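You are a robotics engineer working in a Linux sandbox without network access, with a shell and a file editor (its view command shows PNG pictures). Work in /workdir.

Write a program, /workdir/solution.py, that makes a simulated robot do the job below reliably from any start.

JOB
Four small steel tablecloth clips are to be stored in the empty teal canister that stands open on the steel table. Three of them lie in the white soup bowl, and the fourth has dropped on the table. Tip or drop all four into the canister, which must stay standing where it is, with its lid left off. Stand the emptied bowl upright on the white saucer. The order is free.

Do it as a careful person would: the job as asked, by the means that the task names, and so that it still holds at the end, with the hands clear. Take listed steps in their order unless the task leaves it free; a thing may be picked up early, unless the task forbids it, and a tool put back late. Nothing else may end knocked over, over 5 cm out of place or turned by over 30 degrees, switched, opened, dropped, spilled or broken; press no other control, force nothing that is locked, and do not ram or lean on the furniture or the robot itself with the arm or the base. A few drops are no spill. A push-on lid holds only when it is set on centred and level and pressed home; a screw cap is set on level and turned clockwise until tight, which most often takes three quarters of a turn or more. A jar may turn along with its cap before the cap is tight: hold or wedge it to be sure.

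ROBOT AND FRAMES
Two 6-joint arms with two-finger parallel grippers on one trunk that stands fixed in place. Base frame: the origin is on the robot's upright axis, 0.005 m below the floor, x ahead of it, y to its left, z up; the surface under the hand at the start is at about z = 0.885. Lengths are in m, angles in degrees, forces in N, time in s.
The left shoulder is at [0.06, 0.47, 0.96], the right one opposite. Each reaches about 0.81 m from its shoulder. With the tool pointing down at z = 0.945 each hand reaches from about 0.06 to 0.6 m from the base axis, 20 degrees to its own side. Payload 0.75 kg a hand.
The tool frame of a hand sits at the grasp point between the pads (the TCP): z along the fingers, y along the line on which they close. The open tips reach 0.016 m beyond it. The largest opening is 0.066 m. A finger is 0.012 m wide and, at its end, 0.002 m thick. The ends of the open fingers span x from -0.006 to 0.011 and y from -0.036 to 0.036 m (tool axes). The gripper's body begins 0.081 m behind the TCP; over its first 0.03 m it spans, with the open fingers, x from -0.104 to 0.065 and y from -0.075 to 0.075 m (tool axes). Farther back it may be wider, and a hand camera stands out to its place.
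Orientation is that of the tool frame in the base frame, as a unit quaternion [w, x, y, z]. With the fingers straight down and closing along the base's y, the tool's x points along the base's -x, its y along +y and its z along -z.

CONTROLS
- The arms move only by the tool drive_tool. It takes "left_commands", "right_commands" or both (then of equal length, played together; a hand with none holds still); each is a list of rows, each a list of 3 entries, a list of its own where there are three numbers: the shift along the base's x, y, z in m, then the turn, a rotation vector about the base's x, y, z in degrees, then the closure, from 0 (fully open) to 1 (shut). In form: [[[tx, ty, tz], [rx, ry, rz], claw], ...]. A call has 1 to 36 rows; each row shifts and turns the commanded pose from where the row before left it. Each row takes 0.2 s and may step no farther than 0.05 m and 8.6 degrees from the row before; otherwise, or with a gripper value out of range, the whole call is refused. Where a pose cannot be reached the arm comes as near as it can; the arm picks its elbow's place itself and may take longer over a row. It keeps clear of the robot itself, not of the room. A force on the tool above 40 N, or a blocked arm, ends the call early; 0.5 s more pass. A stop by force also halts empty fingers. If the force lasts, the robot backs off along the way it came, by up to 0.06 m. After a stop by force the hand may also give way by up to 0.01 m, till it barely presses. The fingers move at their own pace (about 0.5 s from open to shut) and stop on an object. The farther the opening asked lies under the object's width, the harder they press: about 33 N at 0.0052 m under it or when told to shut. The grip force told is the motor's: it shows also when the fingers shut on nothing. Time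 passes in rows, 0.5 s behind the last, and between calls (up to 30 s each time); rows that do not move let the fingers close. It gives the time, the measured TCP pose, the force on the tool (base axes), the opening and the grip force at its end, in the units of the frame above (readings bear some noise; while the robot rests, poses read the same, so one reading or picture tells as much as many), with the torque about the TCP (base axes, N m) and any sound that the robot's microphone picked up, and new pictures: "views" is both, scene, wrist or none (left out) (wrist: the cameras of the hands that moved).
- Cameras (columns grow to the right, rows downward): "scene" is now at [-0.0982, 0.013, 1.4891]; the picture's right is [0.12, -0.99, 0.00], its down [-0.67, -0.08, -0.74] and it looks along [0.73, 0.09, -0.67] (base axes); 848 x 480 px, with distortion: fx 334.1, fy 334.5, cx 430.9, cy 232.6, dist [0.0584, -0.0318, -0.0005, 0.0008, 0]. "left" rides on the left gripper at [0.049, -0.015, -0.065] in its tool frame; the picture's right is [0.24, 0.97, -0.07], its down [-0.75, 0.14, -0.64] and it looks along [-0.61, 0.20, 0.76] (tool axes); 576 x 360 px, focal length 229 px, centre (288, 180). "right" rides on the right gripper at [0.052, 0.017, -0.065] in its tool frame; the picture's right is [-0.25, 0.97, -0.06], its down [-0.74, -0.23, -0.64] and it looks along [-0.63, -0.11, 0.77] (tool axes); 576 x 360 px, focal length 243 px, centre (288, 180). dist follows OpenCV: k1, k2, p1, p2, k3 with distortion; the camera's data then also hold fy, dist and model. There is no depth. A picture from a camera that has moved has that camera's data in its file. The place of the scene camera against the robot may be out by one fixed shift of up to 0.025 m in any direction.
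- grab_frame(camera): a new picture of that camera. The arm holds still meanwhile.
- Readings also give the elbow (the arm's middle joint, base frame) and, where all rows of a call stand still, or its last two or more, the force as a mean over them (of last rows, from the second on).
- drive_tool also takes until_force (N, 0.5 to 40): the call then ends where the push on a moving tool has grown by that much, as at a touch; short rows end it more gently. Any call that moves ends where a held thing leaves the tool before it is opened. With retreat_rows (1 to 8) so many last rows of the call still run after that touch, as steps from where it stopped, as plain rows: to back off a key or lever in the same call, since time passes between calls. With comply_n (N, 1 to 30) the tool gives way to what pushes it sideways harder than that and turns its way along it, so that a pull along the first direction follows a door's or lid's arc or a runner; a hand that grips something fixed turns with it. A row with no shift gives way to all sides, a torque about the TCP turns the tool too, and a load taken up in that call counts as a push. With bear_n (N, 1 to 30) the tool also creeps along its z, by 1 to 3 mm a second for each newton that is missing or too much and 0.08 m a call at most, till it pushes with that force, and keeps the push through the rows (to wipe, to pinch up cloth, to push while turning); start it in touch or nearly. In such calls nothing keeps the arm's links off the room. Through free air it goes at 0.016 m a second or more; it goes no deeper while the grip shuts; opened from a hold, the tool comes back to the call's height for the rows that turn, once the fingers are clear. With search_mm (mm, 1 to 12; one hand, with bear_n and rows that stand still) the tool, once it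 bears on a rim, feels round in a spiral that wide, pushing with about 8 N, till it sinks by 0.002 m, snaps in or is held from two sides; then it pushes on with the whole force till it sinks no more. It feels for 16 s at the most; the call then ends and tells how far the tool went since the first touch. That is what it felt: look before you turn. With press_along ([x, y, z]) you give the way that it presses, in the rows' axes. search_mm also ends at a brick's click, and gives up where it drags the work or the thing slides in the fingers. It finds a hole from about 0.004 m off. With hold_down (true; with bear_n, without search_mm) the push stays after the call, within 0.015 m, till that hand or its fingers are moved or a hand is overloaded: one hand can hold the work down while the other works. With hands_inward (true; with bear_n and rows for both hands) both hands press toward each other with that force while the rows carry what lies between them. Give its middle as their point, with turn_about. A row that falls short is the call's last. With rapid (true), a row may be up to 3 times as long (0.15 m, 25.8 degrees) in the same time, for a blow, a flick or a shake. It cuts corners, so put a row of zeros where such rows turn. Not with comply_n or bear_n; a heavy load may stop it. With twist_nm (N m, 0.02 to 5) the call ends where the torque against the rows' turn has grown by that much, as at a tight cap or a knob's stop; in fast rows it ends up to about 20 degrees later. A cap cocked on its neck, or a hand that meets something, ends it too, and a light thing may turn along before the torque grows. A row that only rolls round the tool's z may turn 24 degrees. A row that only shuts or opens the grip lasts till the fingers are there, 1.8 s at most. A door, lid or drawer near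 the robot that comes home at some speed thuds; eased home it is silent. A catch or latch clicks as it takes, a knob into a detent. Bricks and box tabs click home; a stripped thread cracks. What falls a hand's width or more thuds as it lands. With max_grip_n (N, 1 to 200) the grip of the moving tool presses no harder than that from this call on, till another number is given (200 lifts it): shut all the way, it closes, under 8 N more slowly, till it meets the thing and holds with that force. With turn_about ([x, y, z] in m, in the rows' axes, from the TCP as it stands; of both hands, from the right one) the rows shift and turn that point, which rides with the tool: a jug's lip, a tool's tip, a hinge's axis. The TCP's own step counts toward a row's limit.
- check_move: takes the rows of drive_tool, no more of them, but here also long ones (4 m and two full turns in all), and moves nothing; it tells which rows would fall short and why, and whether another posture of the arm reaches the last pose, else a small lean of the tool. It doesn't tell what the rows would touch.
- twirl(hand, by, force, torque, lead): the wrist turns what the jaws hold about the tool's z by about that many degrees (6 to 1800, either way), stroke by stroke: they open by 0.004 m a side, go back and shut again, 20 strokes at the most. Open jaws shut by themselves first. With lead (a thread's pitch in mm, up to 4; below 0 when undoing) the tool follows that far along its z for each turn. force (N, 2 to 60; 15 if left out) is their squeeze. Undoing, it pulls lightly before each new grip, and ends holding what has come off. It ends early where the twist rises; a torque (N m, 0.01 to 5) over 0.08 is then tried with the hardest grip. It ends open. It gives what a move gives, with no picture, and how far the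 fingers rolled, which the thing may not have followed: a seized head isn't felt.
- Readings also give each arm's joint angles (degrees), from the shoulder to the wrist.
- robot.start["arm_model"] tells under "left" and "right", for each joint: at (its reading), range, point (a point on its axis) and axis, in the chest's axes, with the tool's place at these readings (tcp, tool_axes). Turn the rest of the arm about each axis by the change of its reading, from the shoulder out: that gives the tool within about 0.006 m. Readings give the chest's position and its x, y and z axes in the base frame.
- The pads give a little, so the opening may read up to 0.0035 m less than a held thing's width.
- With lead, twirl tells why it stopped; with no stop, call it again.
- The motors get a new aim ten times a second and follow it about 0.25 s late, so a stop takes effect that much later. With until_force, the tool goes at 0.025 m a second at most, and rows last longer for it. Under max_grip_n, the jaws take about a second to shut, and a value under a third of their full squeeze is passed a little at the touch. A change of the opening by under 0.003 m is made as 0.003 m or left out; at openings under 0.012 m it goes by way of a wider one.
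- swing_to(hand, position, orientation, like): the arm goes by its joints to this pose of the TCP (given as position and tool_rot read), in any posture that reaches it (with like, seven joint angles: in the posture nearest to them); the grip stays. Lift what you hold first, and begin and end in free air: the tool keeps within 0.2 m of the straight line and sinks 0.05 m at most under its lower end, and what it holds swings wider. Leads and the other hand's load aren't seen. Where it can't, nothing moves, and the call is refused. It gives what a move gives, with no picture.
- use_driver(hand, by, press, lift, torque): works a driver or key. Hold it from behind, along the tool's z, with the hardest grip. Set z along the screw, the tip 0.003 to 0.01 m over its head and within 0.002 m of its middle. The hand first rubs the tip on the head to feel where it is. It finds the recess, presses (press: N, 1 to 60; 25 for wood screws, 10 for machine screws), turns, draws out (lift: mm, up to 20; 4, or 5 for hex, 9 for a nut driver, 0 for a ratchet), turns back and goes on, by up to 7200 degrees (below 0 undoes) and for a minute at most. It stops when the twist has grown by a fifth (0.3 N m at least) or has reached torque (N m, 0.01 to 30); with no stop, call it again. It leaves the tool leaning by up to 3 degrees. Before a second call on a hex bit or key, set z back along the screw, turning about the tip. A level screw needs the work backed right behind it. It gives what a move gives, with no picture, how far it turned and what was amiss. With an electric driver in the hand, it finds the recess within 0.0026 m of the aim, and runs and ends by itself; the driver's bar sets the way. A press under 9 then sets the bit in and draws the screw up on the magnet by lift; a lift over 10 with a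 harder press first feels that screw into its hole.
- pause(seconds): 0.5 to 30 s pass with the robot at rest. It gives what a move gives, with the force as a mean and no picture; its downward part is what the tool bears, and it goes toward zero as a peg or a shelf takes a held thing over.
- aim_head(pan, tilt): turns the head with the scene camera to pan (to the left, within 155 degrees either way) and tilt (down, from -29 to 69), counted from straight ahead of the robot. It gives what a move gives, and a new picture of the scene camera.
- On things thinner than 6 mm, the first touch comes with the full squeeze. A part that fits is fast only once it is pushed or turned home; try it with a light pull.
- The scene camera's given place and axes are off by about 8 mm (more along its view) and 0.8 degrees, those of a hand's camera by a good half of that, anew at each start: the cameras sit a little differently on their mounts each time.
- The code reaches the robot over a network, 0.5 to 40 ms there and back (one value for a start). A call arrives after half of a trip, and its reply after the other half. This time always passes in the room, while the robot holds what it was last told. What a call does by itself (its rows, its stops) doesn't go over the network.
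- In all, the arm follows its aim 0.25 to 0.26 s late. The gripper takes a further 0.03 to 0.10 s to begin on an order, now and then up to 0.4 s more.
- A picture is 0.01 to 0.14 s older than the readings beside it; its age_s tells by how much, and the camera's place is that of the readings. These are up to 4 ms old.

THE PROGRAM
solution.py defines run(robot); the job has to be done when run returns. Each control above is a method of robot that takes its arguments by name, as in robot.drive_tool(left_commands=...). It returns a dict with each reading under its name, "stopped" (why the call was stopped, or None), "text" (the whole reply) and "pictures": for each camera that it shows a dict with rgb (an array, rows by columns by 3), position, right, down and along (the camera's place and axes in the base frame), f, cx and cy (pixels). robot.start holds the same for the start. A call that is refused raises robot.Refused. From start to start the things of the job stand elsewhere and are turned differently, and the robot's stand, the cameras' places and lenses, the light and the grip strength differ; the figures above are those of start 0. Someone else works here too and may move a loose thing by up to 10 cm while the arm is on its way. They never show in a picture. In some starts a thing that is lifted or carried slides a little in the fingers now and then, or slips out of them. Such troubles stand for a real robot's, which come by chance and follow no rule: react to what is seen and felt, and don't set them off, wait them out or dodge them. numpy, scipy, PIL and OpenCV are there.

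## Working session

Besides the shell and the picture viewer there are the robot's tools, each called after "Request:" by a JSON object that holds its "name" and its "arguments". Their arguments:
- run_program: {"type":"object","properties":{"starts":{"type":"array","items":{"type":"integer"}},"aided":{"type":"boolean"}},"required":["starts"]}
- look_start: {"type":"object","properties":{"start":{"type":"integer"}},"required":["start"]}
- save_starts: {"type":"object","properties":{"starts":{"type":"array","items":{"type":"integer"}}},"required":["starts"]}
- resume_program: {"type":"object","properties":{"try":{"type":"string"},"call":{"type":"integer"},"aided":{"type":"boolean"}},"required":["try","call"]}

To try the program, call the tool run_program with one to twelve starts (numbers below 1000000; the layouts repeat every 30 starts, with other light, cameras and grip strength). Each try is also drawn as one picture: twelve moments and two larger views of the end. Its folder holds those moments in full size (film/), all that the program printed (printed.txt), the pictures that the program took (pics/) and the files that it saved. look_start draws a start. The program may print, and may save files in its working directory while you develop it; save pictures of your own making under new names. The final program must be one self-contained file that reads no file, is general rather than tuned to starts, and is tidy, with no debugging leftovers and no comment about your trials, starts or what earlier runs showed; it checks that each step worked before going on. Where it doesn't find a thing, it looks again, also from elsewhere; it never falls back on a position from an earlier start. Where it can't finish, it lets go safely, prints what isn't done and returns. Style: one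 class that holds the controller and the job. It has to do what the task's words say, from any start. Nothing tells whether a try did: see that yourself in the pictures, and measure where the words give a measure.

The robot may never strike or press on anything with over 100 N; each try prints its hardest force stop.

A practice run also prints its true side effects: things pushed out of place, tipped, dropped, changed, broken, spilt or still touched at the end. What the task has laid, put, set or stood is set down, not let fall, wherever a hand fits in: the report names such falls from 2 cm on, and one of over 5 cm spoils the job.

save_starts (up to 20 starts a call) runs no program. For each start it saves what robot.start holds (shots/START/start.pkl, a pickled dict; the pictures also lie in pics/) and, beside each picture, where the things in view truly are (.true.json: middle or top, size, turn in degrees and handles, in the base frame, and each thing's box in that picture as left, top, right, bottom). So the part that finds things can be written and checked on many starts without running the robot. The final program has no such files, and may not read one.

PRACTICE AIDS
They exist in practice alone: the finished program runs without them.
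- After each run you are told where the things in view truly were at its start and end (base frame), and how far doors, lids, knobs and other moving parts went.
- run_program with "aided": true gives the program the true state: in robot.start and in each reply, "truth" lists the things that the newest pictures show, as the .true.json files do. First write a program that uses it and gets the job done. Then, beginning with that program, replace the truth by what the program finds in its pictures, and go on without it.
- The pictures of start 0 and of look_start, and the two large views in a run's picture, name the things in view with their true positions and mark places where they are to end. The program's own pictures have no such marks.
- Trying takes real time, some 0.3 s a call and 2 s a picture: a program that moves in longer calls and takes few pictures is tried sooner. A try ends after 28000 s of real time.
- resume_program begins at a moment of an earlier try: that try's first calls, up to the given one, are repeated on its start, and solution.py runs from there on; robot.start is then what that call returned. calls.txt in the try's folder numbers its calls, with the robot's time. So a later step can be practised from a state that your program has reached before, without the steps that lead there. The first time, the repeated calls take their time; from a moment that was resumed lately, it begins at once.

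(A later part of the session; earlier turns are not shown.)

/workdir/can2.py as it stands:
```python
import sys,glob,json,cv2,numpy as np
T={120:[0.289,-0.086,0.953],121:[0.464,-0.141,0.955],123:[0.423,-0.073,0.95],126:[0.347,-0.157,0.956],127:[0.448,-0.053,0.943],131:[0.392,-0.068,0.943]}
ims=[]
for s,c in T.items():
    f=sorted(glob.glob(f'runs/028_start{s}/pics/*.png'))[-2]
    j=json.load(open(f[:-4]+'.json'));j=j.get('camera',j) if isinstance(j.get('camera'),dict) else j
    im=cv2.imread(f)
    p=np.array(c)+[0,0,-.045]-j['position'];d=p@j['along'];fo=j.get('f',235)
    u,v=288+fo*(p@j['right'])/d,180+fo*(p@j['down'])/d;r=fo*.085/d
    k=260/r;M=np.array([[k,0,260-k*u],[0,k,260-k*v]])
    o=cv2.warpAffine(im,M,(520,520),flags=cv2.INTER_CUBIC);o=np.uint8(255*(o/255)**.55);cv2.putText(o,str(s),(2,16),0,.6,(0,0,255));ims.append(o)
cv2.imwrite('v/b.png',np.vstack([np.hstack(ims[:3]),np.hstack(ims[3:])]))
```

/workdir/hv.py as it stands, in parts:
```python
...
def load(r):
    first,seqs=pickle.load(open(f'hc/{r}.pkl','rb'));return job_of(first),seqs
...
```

```bash
cd /workdir && md5sum solution.py final_035.py && sed -i 's/^T=.*/T={303:[0.422,-0.072,0.95],306:[0.347,-0.158,0.956],314:[0.352,-0.031,0.951],321:[0.349,0.005,0.952],326:[0.404,0.01,0.954],300:[0.287,-0.085,0.953]}/; s/028_start/035_start/; s/260/190/g; s/520/380/g' can2.py && python3 can2.py && for s in 303 306 314 321 326; do echo $s $(ls runs/035_start$s/pics | grep png | tail -2) $(grep grab_frame runs/035_start$s/calls.txt | tail -2 | head -1); done
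```

```text
7f1b1efa95f2ca163e97a45307821f0c  solution.py
7f1b1efa95f2ca163e97a45307821f0c  final_035.py
303 194_right.png 195_scene.png 169 330.0 s grab_frame
306 206_right.png 207_scene.png 181 346.7 s grab_frame
314 569_right.png 570_scene.png 544 964.0 s grab_frame
321 221_right.png 222_scene.png 195 370.5 s grab_frame
326 178_right.png 179_scene.png 153 299.4 s grab_frame
```

View /workdir/v/b.png

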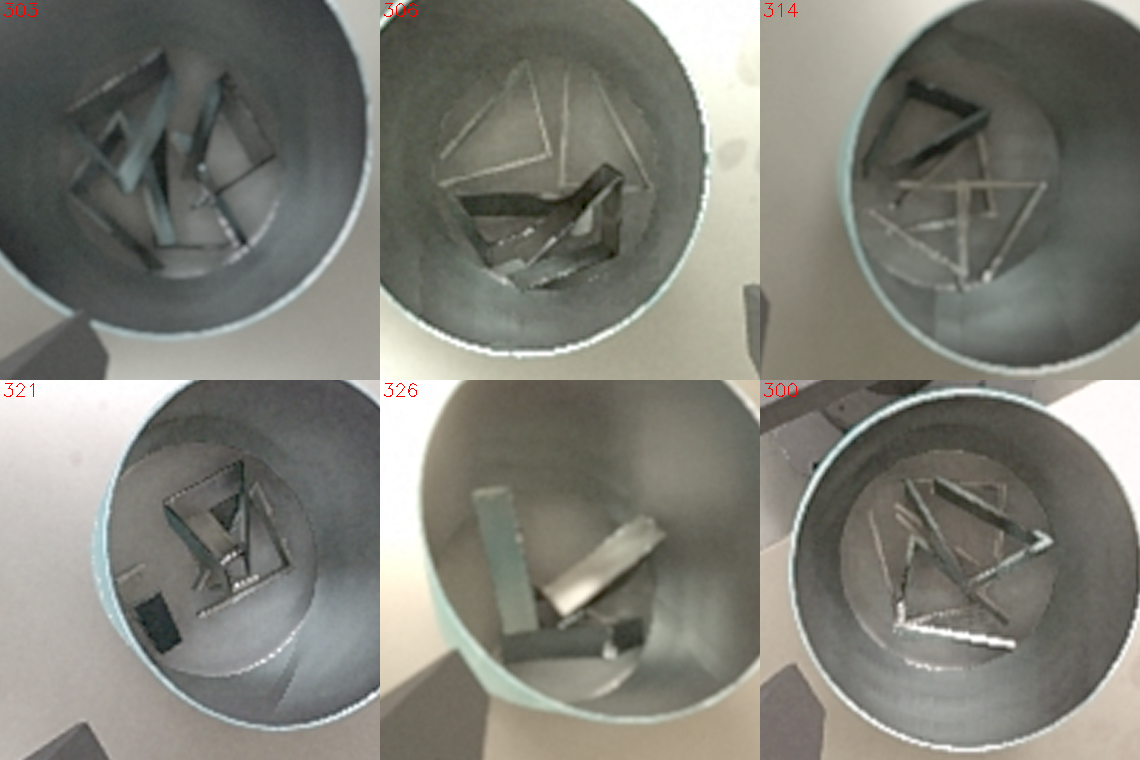

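View /workdir/runs/035_start314/film.png

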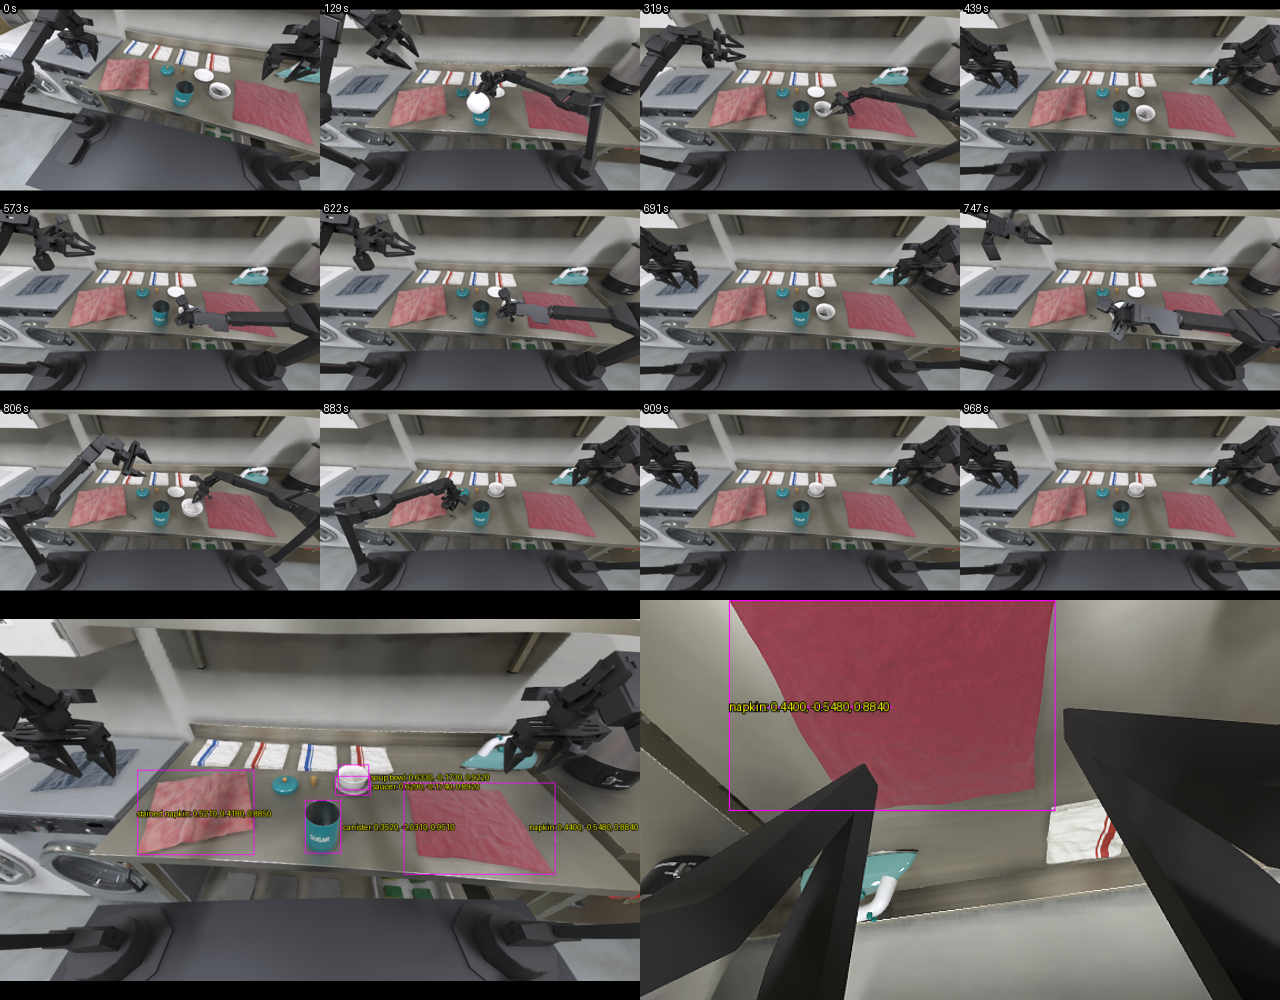

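```bash
cd /workdir && cat > solution.py <<'E'
import math
def run(robot):
    truth = robot.grab_frame(camera="right")["truth"]
    can = next(t["centre"] for t in truth if t["name"] == "canister")
    print([(round(math.dist(t["centre"][:2], can[:2]), 3), t["centre"][2]) for t in truth if "clip" in t["name"]])
E
echo "probe in place; restore with: cp final_035.py solution.py"
```

```text
probe in place; restore with: cp final_035.py solution.py
```

Request:
{"name": "resume_program", "arguments": {"try": "035_start326", "call": 153, "aided": true}}

```text
start 326: the program ran to its end; ended at 299 s after 1 calls; force stops 0; side effects: none; picture: runs/036_start326/film.png
truly, at the start (base frame, m): tablecloth clip middle [0.512, -0.189, 0.915], turned 80.0 degrees; canister middle [0.404, 0.01, 0.954], turned -132.0 degrees; tablecloth clip middle [0.508, -0.176, 0.927], turned -70.0 degrees; tablecloth clip middle [0.515, -0.195, 0.901], turned -161.0 degrees; tablecloth clip middle [0.323, 0.175, 0.893], turned -96.0 degrees; soup bowl middle [0.516, -0.191, 0.915], turned -87.0 degrees; saucer middle [0.681, -0.184, 0.894], turned -176.0 degrees; stained napkin middle [0.482, 0.487, 0.888], its own corners [[0.251, 0.576, 0.887], [0.387, 0.258, 0.887], [0.714, 0.396, 0.887], [0.577, 0.72, 0.888]], 99% lying open
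truly, at the end (base frame, m): tablecloth clip middle [0.415, -0.012, 0.897], turned -5.0 degrees; canister middle [0.404, 0.01, 0.954], turned -132.0 degrees; tablecloth clip middle [0.381, 0.005, 0.924], turned -60.0 degrees; tablecloth clip middle [0.418, -0.006, 0.907], turned -160.0 degrees; tablecloth clip middle [0.414, 0.022, 0.922], turned -127.0 degrees; soup bowl middle [0.684, -0.182, 0.924], turned -153.0 degrees; saucer middle [0.681, -0.184, 0.894], turned -176.0 degrees; wine cork middle [0.661, 0.078, 0.907], turned -87.0 degrees; stained napkin middle [0.482, 0.487, 0.888], its own corners [[0.251, 0.576, 0.887], [0.387, 0.258, 0.887], [0.714, 0.396, 0.887], [0.577, 0.72, 0.888]], 99% lying open; lid middle [0.634, 0.196, 0.908], turned -87.0 degrees
[(0.025, 0.897), (0.024, 0.924), (0.021, 0.907), (0.016, 0.922)]
```

Request:
{"name": "resume_program", "arguments": {"try": "035_start321", "call": 195, "aided": true}}

```text
start 321: the program ran to its end; ended at 371 s after 1 calls; force stops 0; side effects: none; picture: runs/037_start321/film.png
truly, at the start (base frame, m): tablecloth clip middle [0.448, -0.2, 0.911], turned -161.0 degrees; canister middle [0.35, 0.004, 0.952], turned -55.0 degrees; tablecloth clip middle [0.436, -0.198, 0.902], turned -64.0 degrees; tablecloth clip middle [0.43, -0.206, 0.899], turned -57.0 degrees; tablecloth clip middle [0.419, 0.22, 0.891], turned 21.0 degrees; soup bowl middle [0.436, -0.205, 0.913], turned -91.0 degrees; saucer middle [0.599, -0.094, 0.892], turned -85.0 degrees; stained napkin middle [0.453, 0.474, 0.886], its own corners [[0.229, 0.58, 0.885], [0.341, 0.252, 0.885], [0.677, 0.365, 0.885], [0.565, 0.699, 0.886]], 99% lying open
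truly, at the end (base frame, m): tablecloth clip middle [0.326, -0.024, 0.914], turned 140.0 degrees; canister middle [0.349, 0.005, 0.952], turned -55.0 degrees; tablecloth clip middle [0.343, 0.012, 0.914], turned 42.0 degrees; tablecloth clip middle [0.353, 0.012, 0.897], turned -136.0 degrees; tablecloth clip middle [0.349, 0.021, 0.926], turned -40.0 degrees; soup bowl middle [0.598, -0.087, 0.922], turned -131.0 degrees; saucer middle [0.599, -0.094, 0.892], turned -85.0 degrees; stained napkin middle [0.453, 0.474, 0.886], its own corners [[0.229, 0.58, 0.885], [0.341, 0.252, 0.885], [0.677, 0.365, 0.885], [0.565, 0.699, 0.886]], 99% lying open; wine cork middle [0.6, 0.052, 0.905], turned -91.0 degrees; lid middle [0.582, 0.172, 0.906], turned -91.0 degrees
truly, parts that move: iron heat dial turns from 0 (shut) to 270 (open) degrees: 0 at the start, 0 to 0 on the way, 0 at the end
[(0.037, 0.914), (0.009, 0.914), (0.008, 0.897), (0.016, 0.926)]
```

Request:
{"name": "resume_program", "arguments": {"try": "035_start303", "call": 169, "aided": true}}

```text
start 303: the program ran to its end; ended at 330 s after 1 calls; force stops 0; side effects: none; picture: runs/038_start303/film.png
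truly, at the start (base frame, m): tablecloth clip middle [0.5, -0.273, 0.911], turned -98.0 degrees; canister middle [0.423, -0.073, 0.95], turned -146.0 degrees; tablecloth clip middle [0.493, -0.234, 0.917], turned -133.0 degrees; tablecloth clip middle [0.491, -0.26, 0.898], turned 21.0 degrees; tablecloth clip middle [0.345, 0.109, 0.89], turned -49.0 degrees; soup bowl middle [0.497, -0.259, 0.911], turned -86.0 degrees; saucer middle [0.647, -0.161, 0.891], turned -172.0 degrees; stained napkin middle [0.457, 0.419, 0.884], its own corners [[0.225, 0.507, 0.883], [0.365, 0.189, 0.883], [0.69, 0.33, 0.884], [0.55, 0.654, 0.885]], 99% lying open
truly, at the end (base frame, m): tablecloth clip middle [0.411, -0.087, 0.906], turned -35.0 degrees; canister middle [0.422, -0.072, 0.95], turned -146.0 degrees; tablecloth clip middle [0.435, -0.081, 0.904], turned 98.0 degrees; tablecloth clip middle [0.409, -0.057, 0.909], turned 41.0 degrees; tablecloth clip middle [0.437, -0.061, 0.911], turned -142.0 degrees; soup bowl middle [0.648, -0.16, 0.92], turned -125.0 degrees; saucer middle [0.647, -0.161, 0.891], turned -172.0 degrees; wine cork middle [0.64, 0.012, 0.904], turned -86.0 degrees; lid middle [0.612, 0.13, 0.904], turned -86.0 degrees; stained napkin middle [0.457, 0.419, 0.884], its own corners [[0.225, 0.507, 0.883], [0.365, 0.189, 0.883], [0.69, 0.33, 0.884], [0.55, 0.654, 0.885]], 99% lying open
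[(0.019, 0.906), (0.016, 0.904), (0.02, 0.909), (0.019, 0.911)]
```

Request:
{"name": "resume_program", "arguments": {"try": "035_start314", "call": 544, "aided": true}}

```text
start 314: the program ran to its end; ended at 964 s after 1 calls; force stops 0; side effects: none; picture: runs/039_start314/film.png
truly, at the start (base frame, m): tablecloth clip middle [0.464, -0.274, 0.898], turned -132.0 degrees; canister middle [0.352, -0.031, 0.951], turned -100.0 degrees; tablecloth clip middle [0.474, -0.263, 0.911], turned -89.0 degrees; tablecloth clip middle [0.478, -0.247, 0.898], turned -13.0 degrees; tablecloth clip middle [0.378, 0.159, 0.89], turned -85.0 degrees; soup bowl middle [0.459, -0.258, 0.913], turned -95.0 degrees; saucer middle [0.629, -0.174, 0.892], turned 160.0 degrees; stained napkin middle [0.521, 0.418, 0.885], its own corners [[0.305, 0.539, 0.884], [0.395, 0.204, 0.884], [0.738, 0.295, 0.885], [0.647, 0.636, 0.886]], 99% lying open; napkin middle [0.44, -0.548, 0.884], its own corners [[0.288, -0.333, 0.886], [0.23, -0.692, 0.885], [0.585, -0.755, 0.885], [0.642, -0.396, 0.885]], 100% lying open
truly, at the end (base frame, m): tablecloth clip middle [0.36, -0.06, 0.907], turned -118.0 degrees; canister middle [0.352, -0.031, 0.951], turned -100.0 degrees; tablecloth clip middle [0.348, -0.041, 0.894], turned -105.0 degrees; tablecloth clip middle [0.381, -0.026, 0.907], turned -24.0 degrees; tablecloth clip middle [0.331, -0.038, 0.911], turned -58.0 degrees; soup bowl middle [0.633, -0.173, 0.922], turned -37.0 degrees; saucer middle [0.629, -0.174, 0.892], turned 160.0 degrees; wine cork middle [0.641, -0.013, 0.905], turned -95.0 degrees; stained napkin middle [0.521, 0.418, 0.885], its own corners [[0.305, 0.539, 0.884], [0.395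, 0.204, 0.884], [0.738, 0.295, 0.885], [0.647, 0.636, 0.886]], 99% lying open; lid middle [0.631, 0.109, 0.906], turned -95.0 degrees
truly, parts that move: iron heat dial turns from 0 (shut) to 270 (open) degrees: 0 at the start, 0 to 0 on the way, 0 at the end
[(0.03, 0.907), (0.011, 0.894), (0.029, 0.907), (0.022, 0.911)]
```

```bash
cd /workdir && cp final_035.py solution.py && md5sum solution.py && wc -l solution.py && python3 -m py_compile solution.py && grep -n -i "truth\|open(\|imwrite\|pickle\|np.save\|debug" solution.py; sed -n 1,80p solution.py
```

```text
7f1b1efa95f2ca163e97a45307821f0c  solution.py
1522 solution.py
"""Store four tablecloth clips in the canister and stand the emptied bowl on the saucer.

The arms first view the canister, the bowl and the saucer from several postures. The
outlines in those pictures give the things' places, the table's height and the errors of
the joints and cameras. The bowl is then taken by its wall, tipped over the canister and
stood on the saucer. Clips that wedge in it are pried loose and tipped again; those on the
table are pinched by one strip and dropped in.

Lengths are in m and angles in degrees. Joints are counted as on the right arm.
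"""
from types import SimpleNamespace

import cv2
import numpy as np
from scipy.spatial.distance import cdist
from scipy.spatial.transform import Rotation

UP = np.array([0.0, 0.0, 1.0])

# The arms.
SHOULDER = {"left": np.array([0.06, 0.47, 0.96]), "right": np.array([0.06, -0.47, 0.96])}
OTHER = {"left": "right", "right": "left"}
SENSE = {"left": np.array([-1, 1, 1, -1, 1, -1]), "right": np.ones(6)}
UPPER_ARM, FOREARM, HAND = np.array([0.05955, 0.0, 0.3]), 0.3, 0.1997
JOINT_LOW = np.array([-175, -104, 2, -175, -105, -175.0])
JOINT_HIGH = np.array([175, 70, 178, 175, 126, 175.0])
REST = np.array([0, -17, 80, 0, 112, 0.0])
OPEN = 0.066
FINGERTIP, HAND_WEIGHT = np.array([0.004, 0, 0.015]), np.array([0, 0, -0.11])
# A joint sags by some degrees per metre of a weight's lever, and trails its command by
# friction, which grows with a share of that sag.
ARM_SAG = np.array([0, 2.8, 1.2, 3.7, 1.8, 0])
LOAD_SAG = np.array([0, 1.0, 0.6, 3.5, 2.7, 12.0])
FRICTION_LAG = np.array([0.15, 0.33, 0.32, 0.1, 0.17, 0.14])
FRICTION_SHARE = np.array([0, 0.52, 0.12, 0.25, 0, 0])
# The arm may not rise with the bowl beyond this sag of the shoulder or with a straighter elbow.
SAG_LIMIT, ELBOW_LIMIT = 2.38, 38
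REACH = 0.72
# The hand as balls (x, y, z, radius in tool axes); a finger's y counts from its pad.
FINGER_BALLS = np.array([[0.004, 0.003, 0.008, 0.007], [0.005, 0.005, -0.012, 0.013],
                         [0.007, 0.009, -0.038, 0.020], [0.007, 0.012, -0.062, 0.022]])
BODY_BALLS = np.array([[0, 0.056, -0.086, 0.027], [0, -0.056, -0.086, 0.027],
                       [0, 0.02, -0.09, 0.036], [0, -0.02, -0.09, 0.036],
                       [0, 0, -0.125, 0.036], [-0.01, 0, -0.16, 0.04],
                       [-0.082, 0, -0.105, 0.034], [-0.045, 0, -0.12, 0.025]])

# The room: height of low things on the table, corner (x, z) of the wall shelf, the robot's mast.
CLUTTER, SHELF = 0.028, (0.58, 1.38)
TRUNK, TRUNK_RADIUS = np.array([-0.15, 0, 0]), 0.14

# The round things: profile (radius, height), and the arcs of their outlines as (radius,
# height, picture feature, its sign inward, part: near arc, far arc or upright sides).
PROFILE = {"canister": np.array([[0.053, 0], [0.053, 0.135]]),
           "bowl": np.array([[0.038, 0], [0.052, 0.013], [0.062, 0.057]]),
           "saucer": np.array([[0.045, 0], [0.072, 0.016]])}
OUTLINE = {"canister": [(0.0514, 0.1336, "dark", 1, "far"), (0.0509, 0.1337, "teal", -1, "near"),
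                        (0.0521, 0.0013, "teal", 1, "near"), (0.0523, 0.135, "teal", 1, "sides")],
           "bowl": [(0.0618, 0.0553, "white", 1, "far"), (0.0617, 0.054, "white", 1, "near"),
                    (0.0516, 0.0128, "white", 1, "near")],
           "saucer": [(0.0715, 0.0149, "white", 1, "far"), (0.0717, 0.0138, "white", 1, "near")]}
RADIUS = {name: profile[-1, 0] for name, profile in PROFILE.items()}
HEIGHT = {name: profile[-1, 1] for name, profile in PROFILE.items()}
SAUCER_WELL, BOWL_FLOOR = 0.009, 0.0075
BOWL_FLARE = 12.0
NOMINAL_TABLE = 0.885

# Holding and tipping the bowl. Its lip stays short of the canister's middle, and at each angle
# so high over the rim that the bowl's belly clears it. It comes in from the shoulder's side.
GRIP_POINT, GRIP_FLARE, WALL_OPENING = np.array([0.056, 0, 0.044]), 17.0, 0.03
# With less of the wall between the fingers the bowl is taken afresh; with less gap a thing is gone.
LEAST_BITE = 0.017
LEAST_GAP = {"bowl": 0.001, "clip": 0.00025}
# The search for how the bowl lies in the fingers, stage by stage: scatter of the poses, blur.
HOLD_SEARCH = [(1, 0.004), (0.5, 0.003), (0.3, 0.002), (0.2, 0.002), (0.1, 0.0015), (0.05, 0.0015)]
POUR_END = 135
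LIP_BACK = ([70, 100, 115, 135], [0.035, 0.039, 0.039, 0.03])
LIP_RISE = ([0, 15, 30, 45, 60, 75, 90, 115, 135], [0.08, 0.068, 0.05, 0.03, 0.017, 0.01, 0.007, 0.007, 0.016])
LIP_APPROACH = ([0, 45], [0.06, 0])

# A clip is a band bent to an open triangle; its corners count from the inscribed circle's middle.
```

Request:
{"name": "run_program", "arguments": {"starts": [9001,9008,9025]}}

```text
start 9001: the program ran to its end; ended at 379 s after 190 calls; force stops 0; side effects: none; picture: runs/040_start9001/film.png
truly, at the start (base frame, m): tablecloth clip middle [0.53, -0.363, 0.913], turned -143.0 degrees; canister middle [0.464, -0.14, 0.955], turned 54.0 degrees; tablecloth clip middle [0.552, -0.334, 0.908], turned -58.0 degrees; tablecloth clip middle [0.517, -0.323, 0.902], turned 76.0 degrees; tablecloth clip middle [0.536, 0.082, 0.894], turned 95.0 degrees; soup bowl middle [0.526, -0.334, 0.916], turned -92.0 degrees; saucer middle [0.684, -0.236, 0.895], turned -8.0 degrees; stained napkin middle [0.549, 0.345, 0.888], its own corners [[0.326, 0.453, 0.888], [0.435, 0.124, 0.888], [0.772, 0.234, 0.888], [0.662, 0.569, 0.889]], 99% lying open
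truly, at the end (base frame, m): canister middle [0.464, -0.141, 0.955], turned 54.0 degrees; soup bowl middle [0.688, -0.237, 0.925], turned -64.0 degrees; saucer middle [0.684, -0.236, 0.895], turned -8.0 degrees; napkin middle [0.523, -0.625, 0.888], its own corners [[0.358, -0.419, 0.889], [0.321, -0.78, 0.888], [0.679, -0.823, 0.888], [0.716, -0.461, 0.889]], 100% lying open; stained napkin middle [0.549, 0.345, 0.888], its own corners [[0.326, 0.453, 0.888], [0.435, 0.124, 0.888], [0.772, 0.234, 0.888], [0.662, 0.569, 0.889]], 99% lying open
The bowl stands empty on the saucer, and no clip is to be seen on the table.

start 9008: the program ran to its end; ended at 351 s after 180 calls; force stops 0; side effects: none; picture: runs/040_start9008/film.png
truly, at the start (base frame, m): tablecloth clip middle [0.462, -0.196, 0.92], turned -122.0 degrees; canister middle [0.333, -0.024, 0.952], turned -172.0 degrees; tablecloth clip middle [0.49, -0.174, 0.912], turned -60.0 degrees; tablecloth clip middle [0.46, -0.177, 0.899], turned 48.0 degrees; tablecloth clip middle [0.426, 0.105, 0.891], turned 110.0 degrees; soup bowl middle [0.466, -0.177, 0.913], turned -93.0 degrees; saucer middle [0.642, -0.166, 0.892], turned 0.0 degrees; stained napkin middle [0.505, 0.501, 0.885], its own corners [[0.284, 0.614, 0.885], [0.386, 0.283, 0.885], [0.726, 0.385, 0.885], [0.623, 0.723, 0.886]], 99% lying open
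truly, at the end (base frame, m): canister middle [0.333, -0.025, 0.952], turned -172.0 degrees; tablecloth clip middle [0.348, -0.033, 0.914], turned 125.0 degrees; soup bowl middle [0.644, -0.164, 0.922], turned -77.0 degrees; saucer middle [0.642, -0.166, 0.892], turned 0.0 degrees; napkin middle [0.457, -0.467, 0.885], its own corners [[0.297, -0.258, 0.886], [0.252, -0.618, 0.885], [0.609, -0.669, 0.885], [0.654, -0.308, 0.886]], 100% lying open; stained napkin middle [0.505, 0.501, 0.885], its own corners [[0.284, 0.614, 0.885], [0.386, 0.283, 0.885], [0.726, 0.385, 0.885], [0.623, 0.723, 0.886]], 99% lying open
truly, parts that move: iron heat dial turns from 0 (shut) to 270 (open) degrees: 0 at the start, 0 to 0 on the way, 0 at the end
Trying again: something has been moved
The bowl stands empty on the saucer, and no clip is to be seen on the table.

start 9025: the program ran to its end; ended at 310 s after 160 calls; force stops 0; side effects: none; picture: runs/040_start9025/film.png
truly, at the start (base frame, m): tablecloth clip middle [0.488, -0.164, 0.899], turned -100.0 degrees; canister middle [0.318, 0.058, 0.952], turned 24.0 degrees; tablecloth clip middle [0.465, -0.162, 0.909], turned -51.0 degrees; tablecloth clip middle [0.489, -0.132, 0.899], turned 12.0 degrees; tablecloth clip middle [0.483, 0.193, 0.891], turned 170.0 degrees; soup bowl middle [0.477, -0.152, 0.914], turned -88.0 degrees; saucer middle [0.518, 0.027, 0.893], turned 1.0 degrees; stained napkin middle [0.456, 0.527, 0.886], its own corners [[0.226, 0.62, 0.885], [0.357, 0.299, 0.885], [0.686, 0.431, 0.886], [0.554, 0.759, 0.887]], 99% lying open
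truly, at the end (base frame, m): tablecloth clip middle [0.299, 0.09, 0.928], turned 51.0 degrees; canister middle [0.317, 0.058, 0.952], turned 24.0 degrees; tablecloth clip middle [0.339, 0.042, 0.895], turned -8.0 degrees; tablecloth clip middle [0.29, 0.079, 0.893], turned 51.0 degrees; tablecloth clip middle [0.329, 0.047, 0.905], turned -99.0 degrees; soup bowl middle [0.522, 0.029, 0.923], turned -105.0 degrees; saucer middle [0.518, 0.027, 0.893], turned 1.0 degrees; stained napkin middle [0.456, 0.527, 0.886], its own corners [[0.226, 0.62, 0.885], [0.357, 0.299, 0.885], [0.686, 0.431, 0.886], [0.554, 0.759, 0.887]], 99% lying open; napkin middle [0.494, -0.442, 0.885], its own corners [[0.316, -0.247, 0.887], [0.303, -0.61, 0.886], [0.663, -0.629, 0.886], [0.676, -0.266, 0.886]], 100% lying open
The bowl stands empty on the saucer, and no clip is to be seen on the table.
```

View /workdir/runs/040_start9001/film.png

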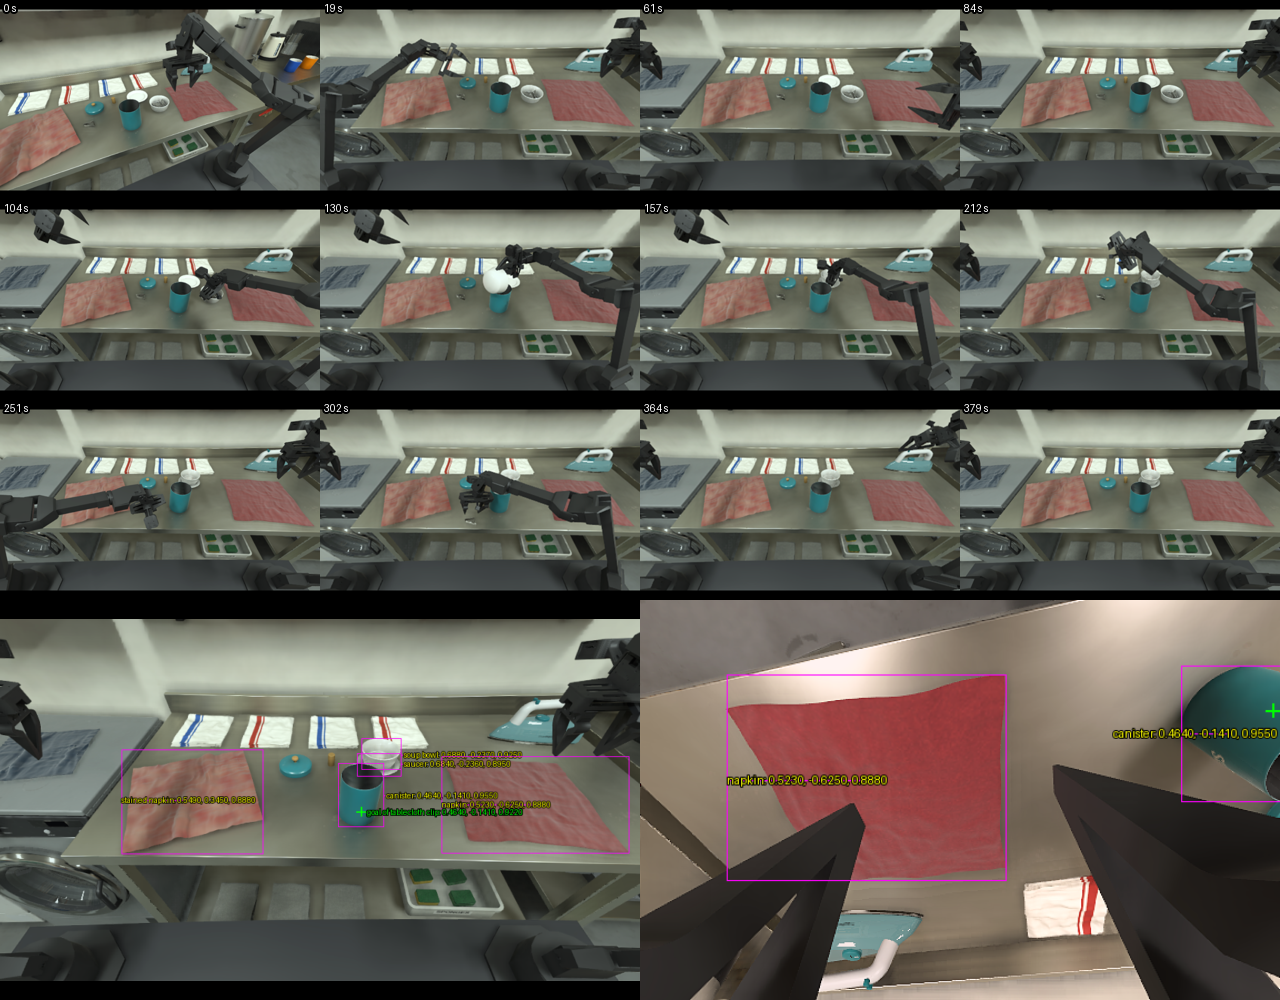

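View /workdir/runs/040_start9008/film.png

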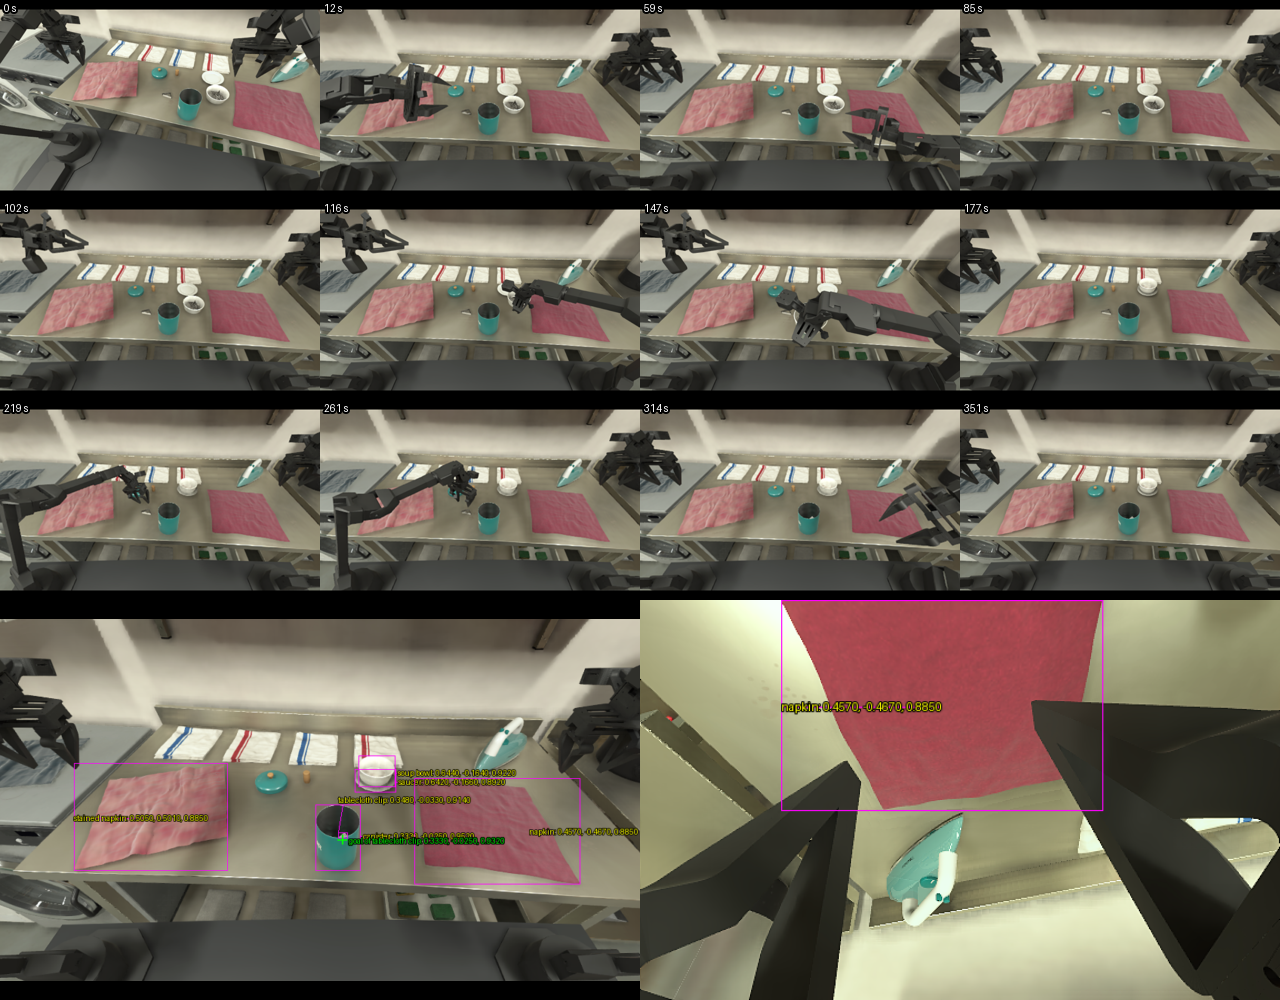

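```bash
cd /workdir && ls -t | head -20; for s in 9001 9008; do echo == $s; ls runs/040_start$s/pics | grep png | tail -20; tail -5 runs/040_start$s/calls.txt | cut -c1-200; done; ls *probe* 2>/dev/null
```

```text
runs
__pycache__
solution.py
can2.py
final_035.py
ho.py
hp.py
h5.txt
h4.txt
hs.py
h3.txt
h2.txt
hc
h1.txt
ht.py
hv.py
hc.py
own.py
edge.py
sh2.py
== 9001
151_left.png
163_scene.png
165_left.png
167_left.png
171_right.png
173_right.png
177_right.png
179_right.png
182_right.png
183_scene.png
192_scene.png
193_right.png
195_scene.png
202_scene.png
204_left.png
206_left.png
209_right.png
212_right.png
215_right.png
216_scene.png
186 369.6 s drive_tool
187 375.2 s drive_tool
188 375.2 s grab_frame
189 375.3 s grab_frame
190 378.9 s drive_tool
== 9008
151_right.png
153_right.png
157_left.png
159_left.png
162_left.png
163_scene.png
172_scene.png
173_left.png
176_scene.png
181_scene.png
183_left.png
185_left.png
188_right.png
191_right.png
194_left.png
196_left.png
200_right.png
202_right.png
205_right.png
206_scene.png
176 341.4 s drive_tool
177 346.4 s drive_tool
178 346.4 s grab_frame
179 346.5 s grab_frame
180 351.5 s drive_tool
```

```bash
cd /workdir && cat can2.py; ls -t runs | head -12; cat runs/040_start9001/pics/182_right.json | head -40; ls runs/039* runs/038* | head -30
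```

```text
import sys,glob,json,cv2,numpy as np
T={303:[0.422,-0.072,0.95],306:[0.347,-0.158,0.956],314:[0.352,-0.031,0.951],321:[0.349,0.005,0.952],326:[0.404,0.01,0.954],300:[0.287,-0.085,0.953]}
ims=[]
for s,c in T.items():
    f=sorted(glob.glob(f'runs/035_start{s}/pics/*.png'))[-2]
    j=json.load(open(f[:-4]+'.json'));j=j.get('camera',j) if isinstance(j.get('camera'),dict) else j
    im=cv2.imread(f)
    p=np.array(c)+[0,0,-.045]-j['position'];d=p@j['along'];fo=j.get('f',235)
    u,v=288+fo*(p@j['right'])/d,180+fo*(p@j['down'])/d;r=fo*.085/d
    k=190/r;M=np.array([[k,0,190-k*u],[0,k,190-k*v]])
    o=cv2.warpAffine(im,M,(380,380),flags=cv2.INTER_CUBIC);o=np.uint8(255*(o/255)**.55);cv2.putText(o,str(s),(2,16),0,.6,(0,0,255));ims.append(o)
cv2.imwrite('v/b.png',np.vstack([np.hstack(ims[:3]),np.hstack(ims[3:])]))
040_start9001
040_start9008
040_start9025
039_start314
038_start303
037_start321
036_start326
035_start314
035_start317
035_start306
035_start321
035_start309
{"position": [0.3649, -0.0137, 1.0539], "right": [0.0147, -0.9978, -0.064], "down": [-0.9381, -0.0359, 0.3444], "along": [-0.346, 0.055, -0.9367], "f": 255.2, "cx": 288.0, "cy": 180.0, "age_s": 0.027}runs/038_start303:
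calls.txt
film
film.png
pics
printed.txt
solution.py

runs/039_start314:
calls.txt
film
film.png
pics
printed.txt
solution.py
```

```bash
cd /workdir && cat runs/039_start314/solution.py; cat runs/039_start314/printed.txt; cat > can3.py <<'E'
import glob,json,cv2,numpy as np
T={9001:[0.464,-0.141,0.955],9008:[0.333,-0.025,0.952]}
rows=[]
for s,c in T.items():
    c=np.array(c);cand=[]
    fs=[f for f in sorted(glob.glob(f'runs/040_start{s}/pics/*.png')) if 'scene' not in f][-9:]
    for f in fs:
        j=json.load(open(f[:-4]+'.json'))
        p=c+[0,0,-.045]-j['position'];d=p@j['along']
        if d<=0: continue
        cand.append((np.hypot(*p[:2])/abs(p[2]),f,j,p,d))
    cand.sort(key=lambda a:a[0]);ims=[]
    for a,f,j,p,d in cand[:3]:
        im=cv2.imread(f);fo=j['f']
        u,v=288+fo*(p@j['right'])/d,180+fo*(p@j['down'])/d;r=fo*.085/d
        k=220/r;M=np.array([[k,0,220-k*u],[0,k,220-k*v]])
        o=cv2.warpAffine(im,M,(440,440),flags=cv2.INTER_CUBIC);o=np.uint8(255*(o/255)**.55)
        cv2.putText(o,f'{s} {f.split("/")[-1]} {a:.2f}',(2,16),0,.6,(0,0,255));ims.append(o)
    rows.append(np.hstack(ims))
cv2.imwrite('v/can040.png',np.vstack(rows))
E
python3 can3.py; for s in 9001 9008; do tail -16 runs/040_start$s/calls.txt; done
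```

```text
import math
def run(robot):
    truth = robot.grab_frame(camera="right")["truth"]
    can = next(t["centre"] for t in truth if t["name"] == "canister")
    print([(round(math.dist(t["centre"][:2], can[:2]), 3), t["centre"][2]) for t in truth if "clip" in t["name"]])
[(0.03, 0.907), (0.011, 0.894), (0.029, 0.907), (0.022, 0.911)]
175 343.2 s drive_tool
176 343.2 s grab_frame
177 348.3 s drive_tool
178 348.3 s grab_frame
179 350.7 s drive_tool
180 350.7 s grab_frame
181 355.7 s drive_tool
182 360.3 s drive_tool
183 360.3 s grab_frame
184 364.1 s drive_tool
185 364.1 s grab_frame
186 369.6 s drive_tool
187 375.2 s drive_tool
188 375.2 s grab_frame
189 375.3 s grab_frame
190 378.9 s drive_tool
165 314.4 s grab_frame
166 317.9 s drive_tool
167 322.7 s drive_tool
168 322.7 s grab_frame
169 326.2 s drive_tool
170 326.2 s grab_frame
171 330.5 s drive_tool
172 334.9 s drive_tool
173 334.9 s grab_frame
174 337.6 s drive_tool
175 337.6 s grab_frame
176 341.4 s drive_tool
177 346.4 s drive_tool
178 346.4 s grab_frame
179 346.5 s grab_frame
180 351.5 s drive_tool
```

View /workdir/v/can040.png

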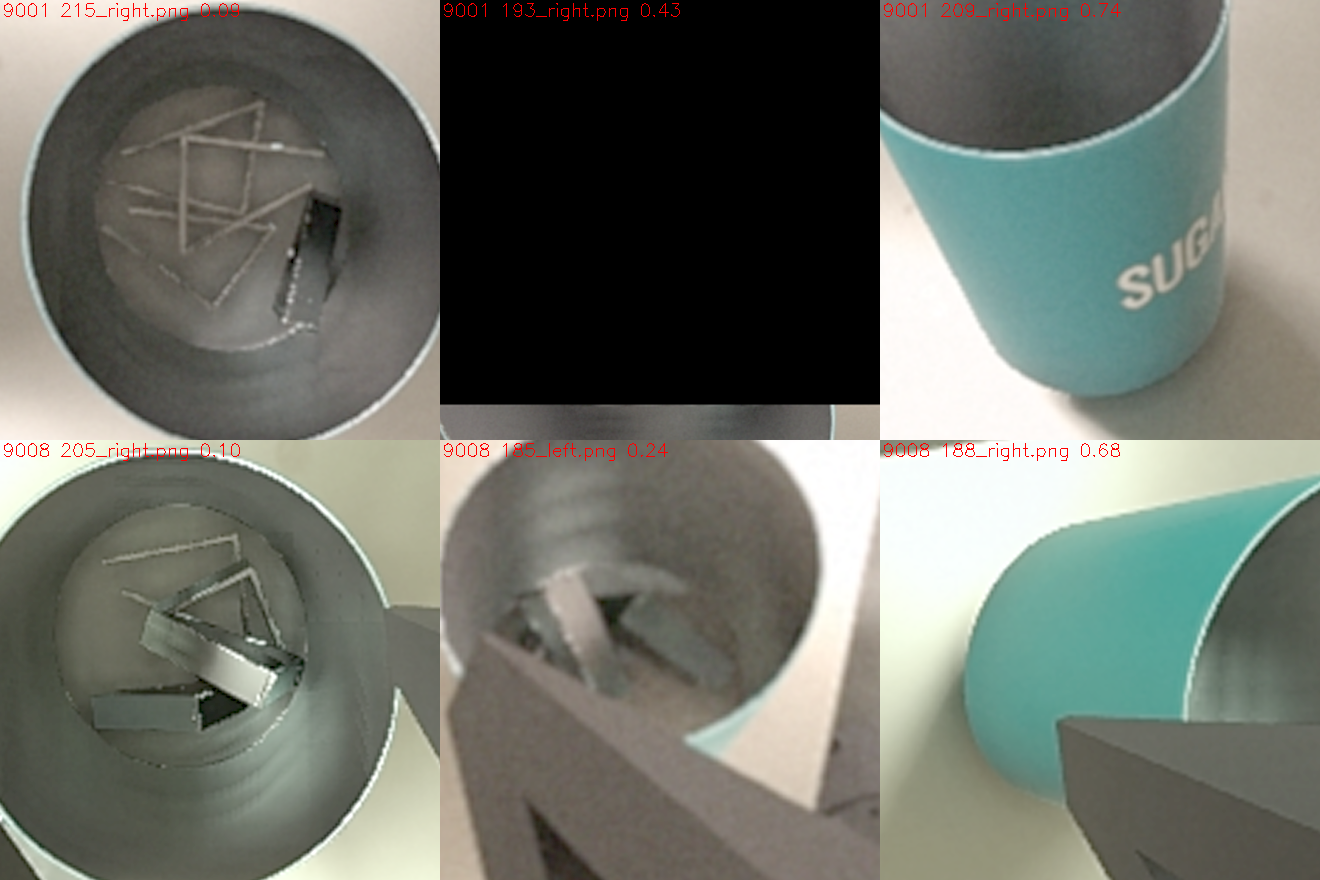

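```bash
cd /workdir && md5sum solution.py final_035.py runs/040_start9001/solution.py
```

```text
7f1b1efa95f2ca163e97a45307821f0c  solution.py
7f1b1efa95f2ca163e97a45307821f0c  final_035.py
7f1b1efa95f2ca163e97a45307821f0c  runs/040_start9001/solution.py
```

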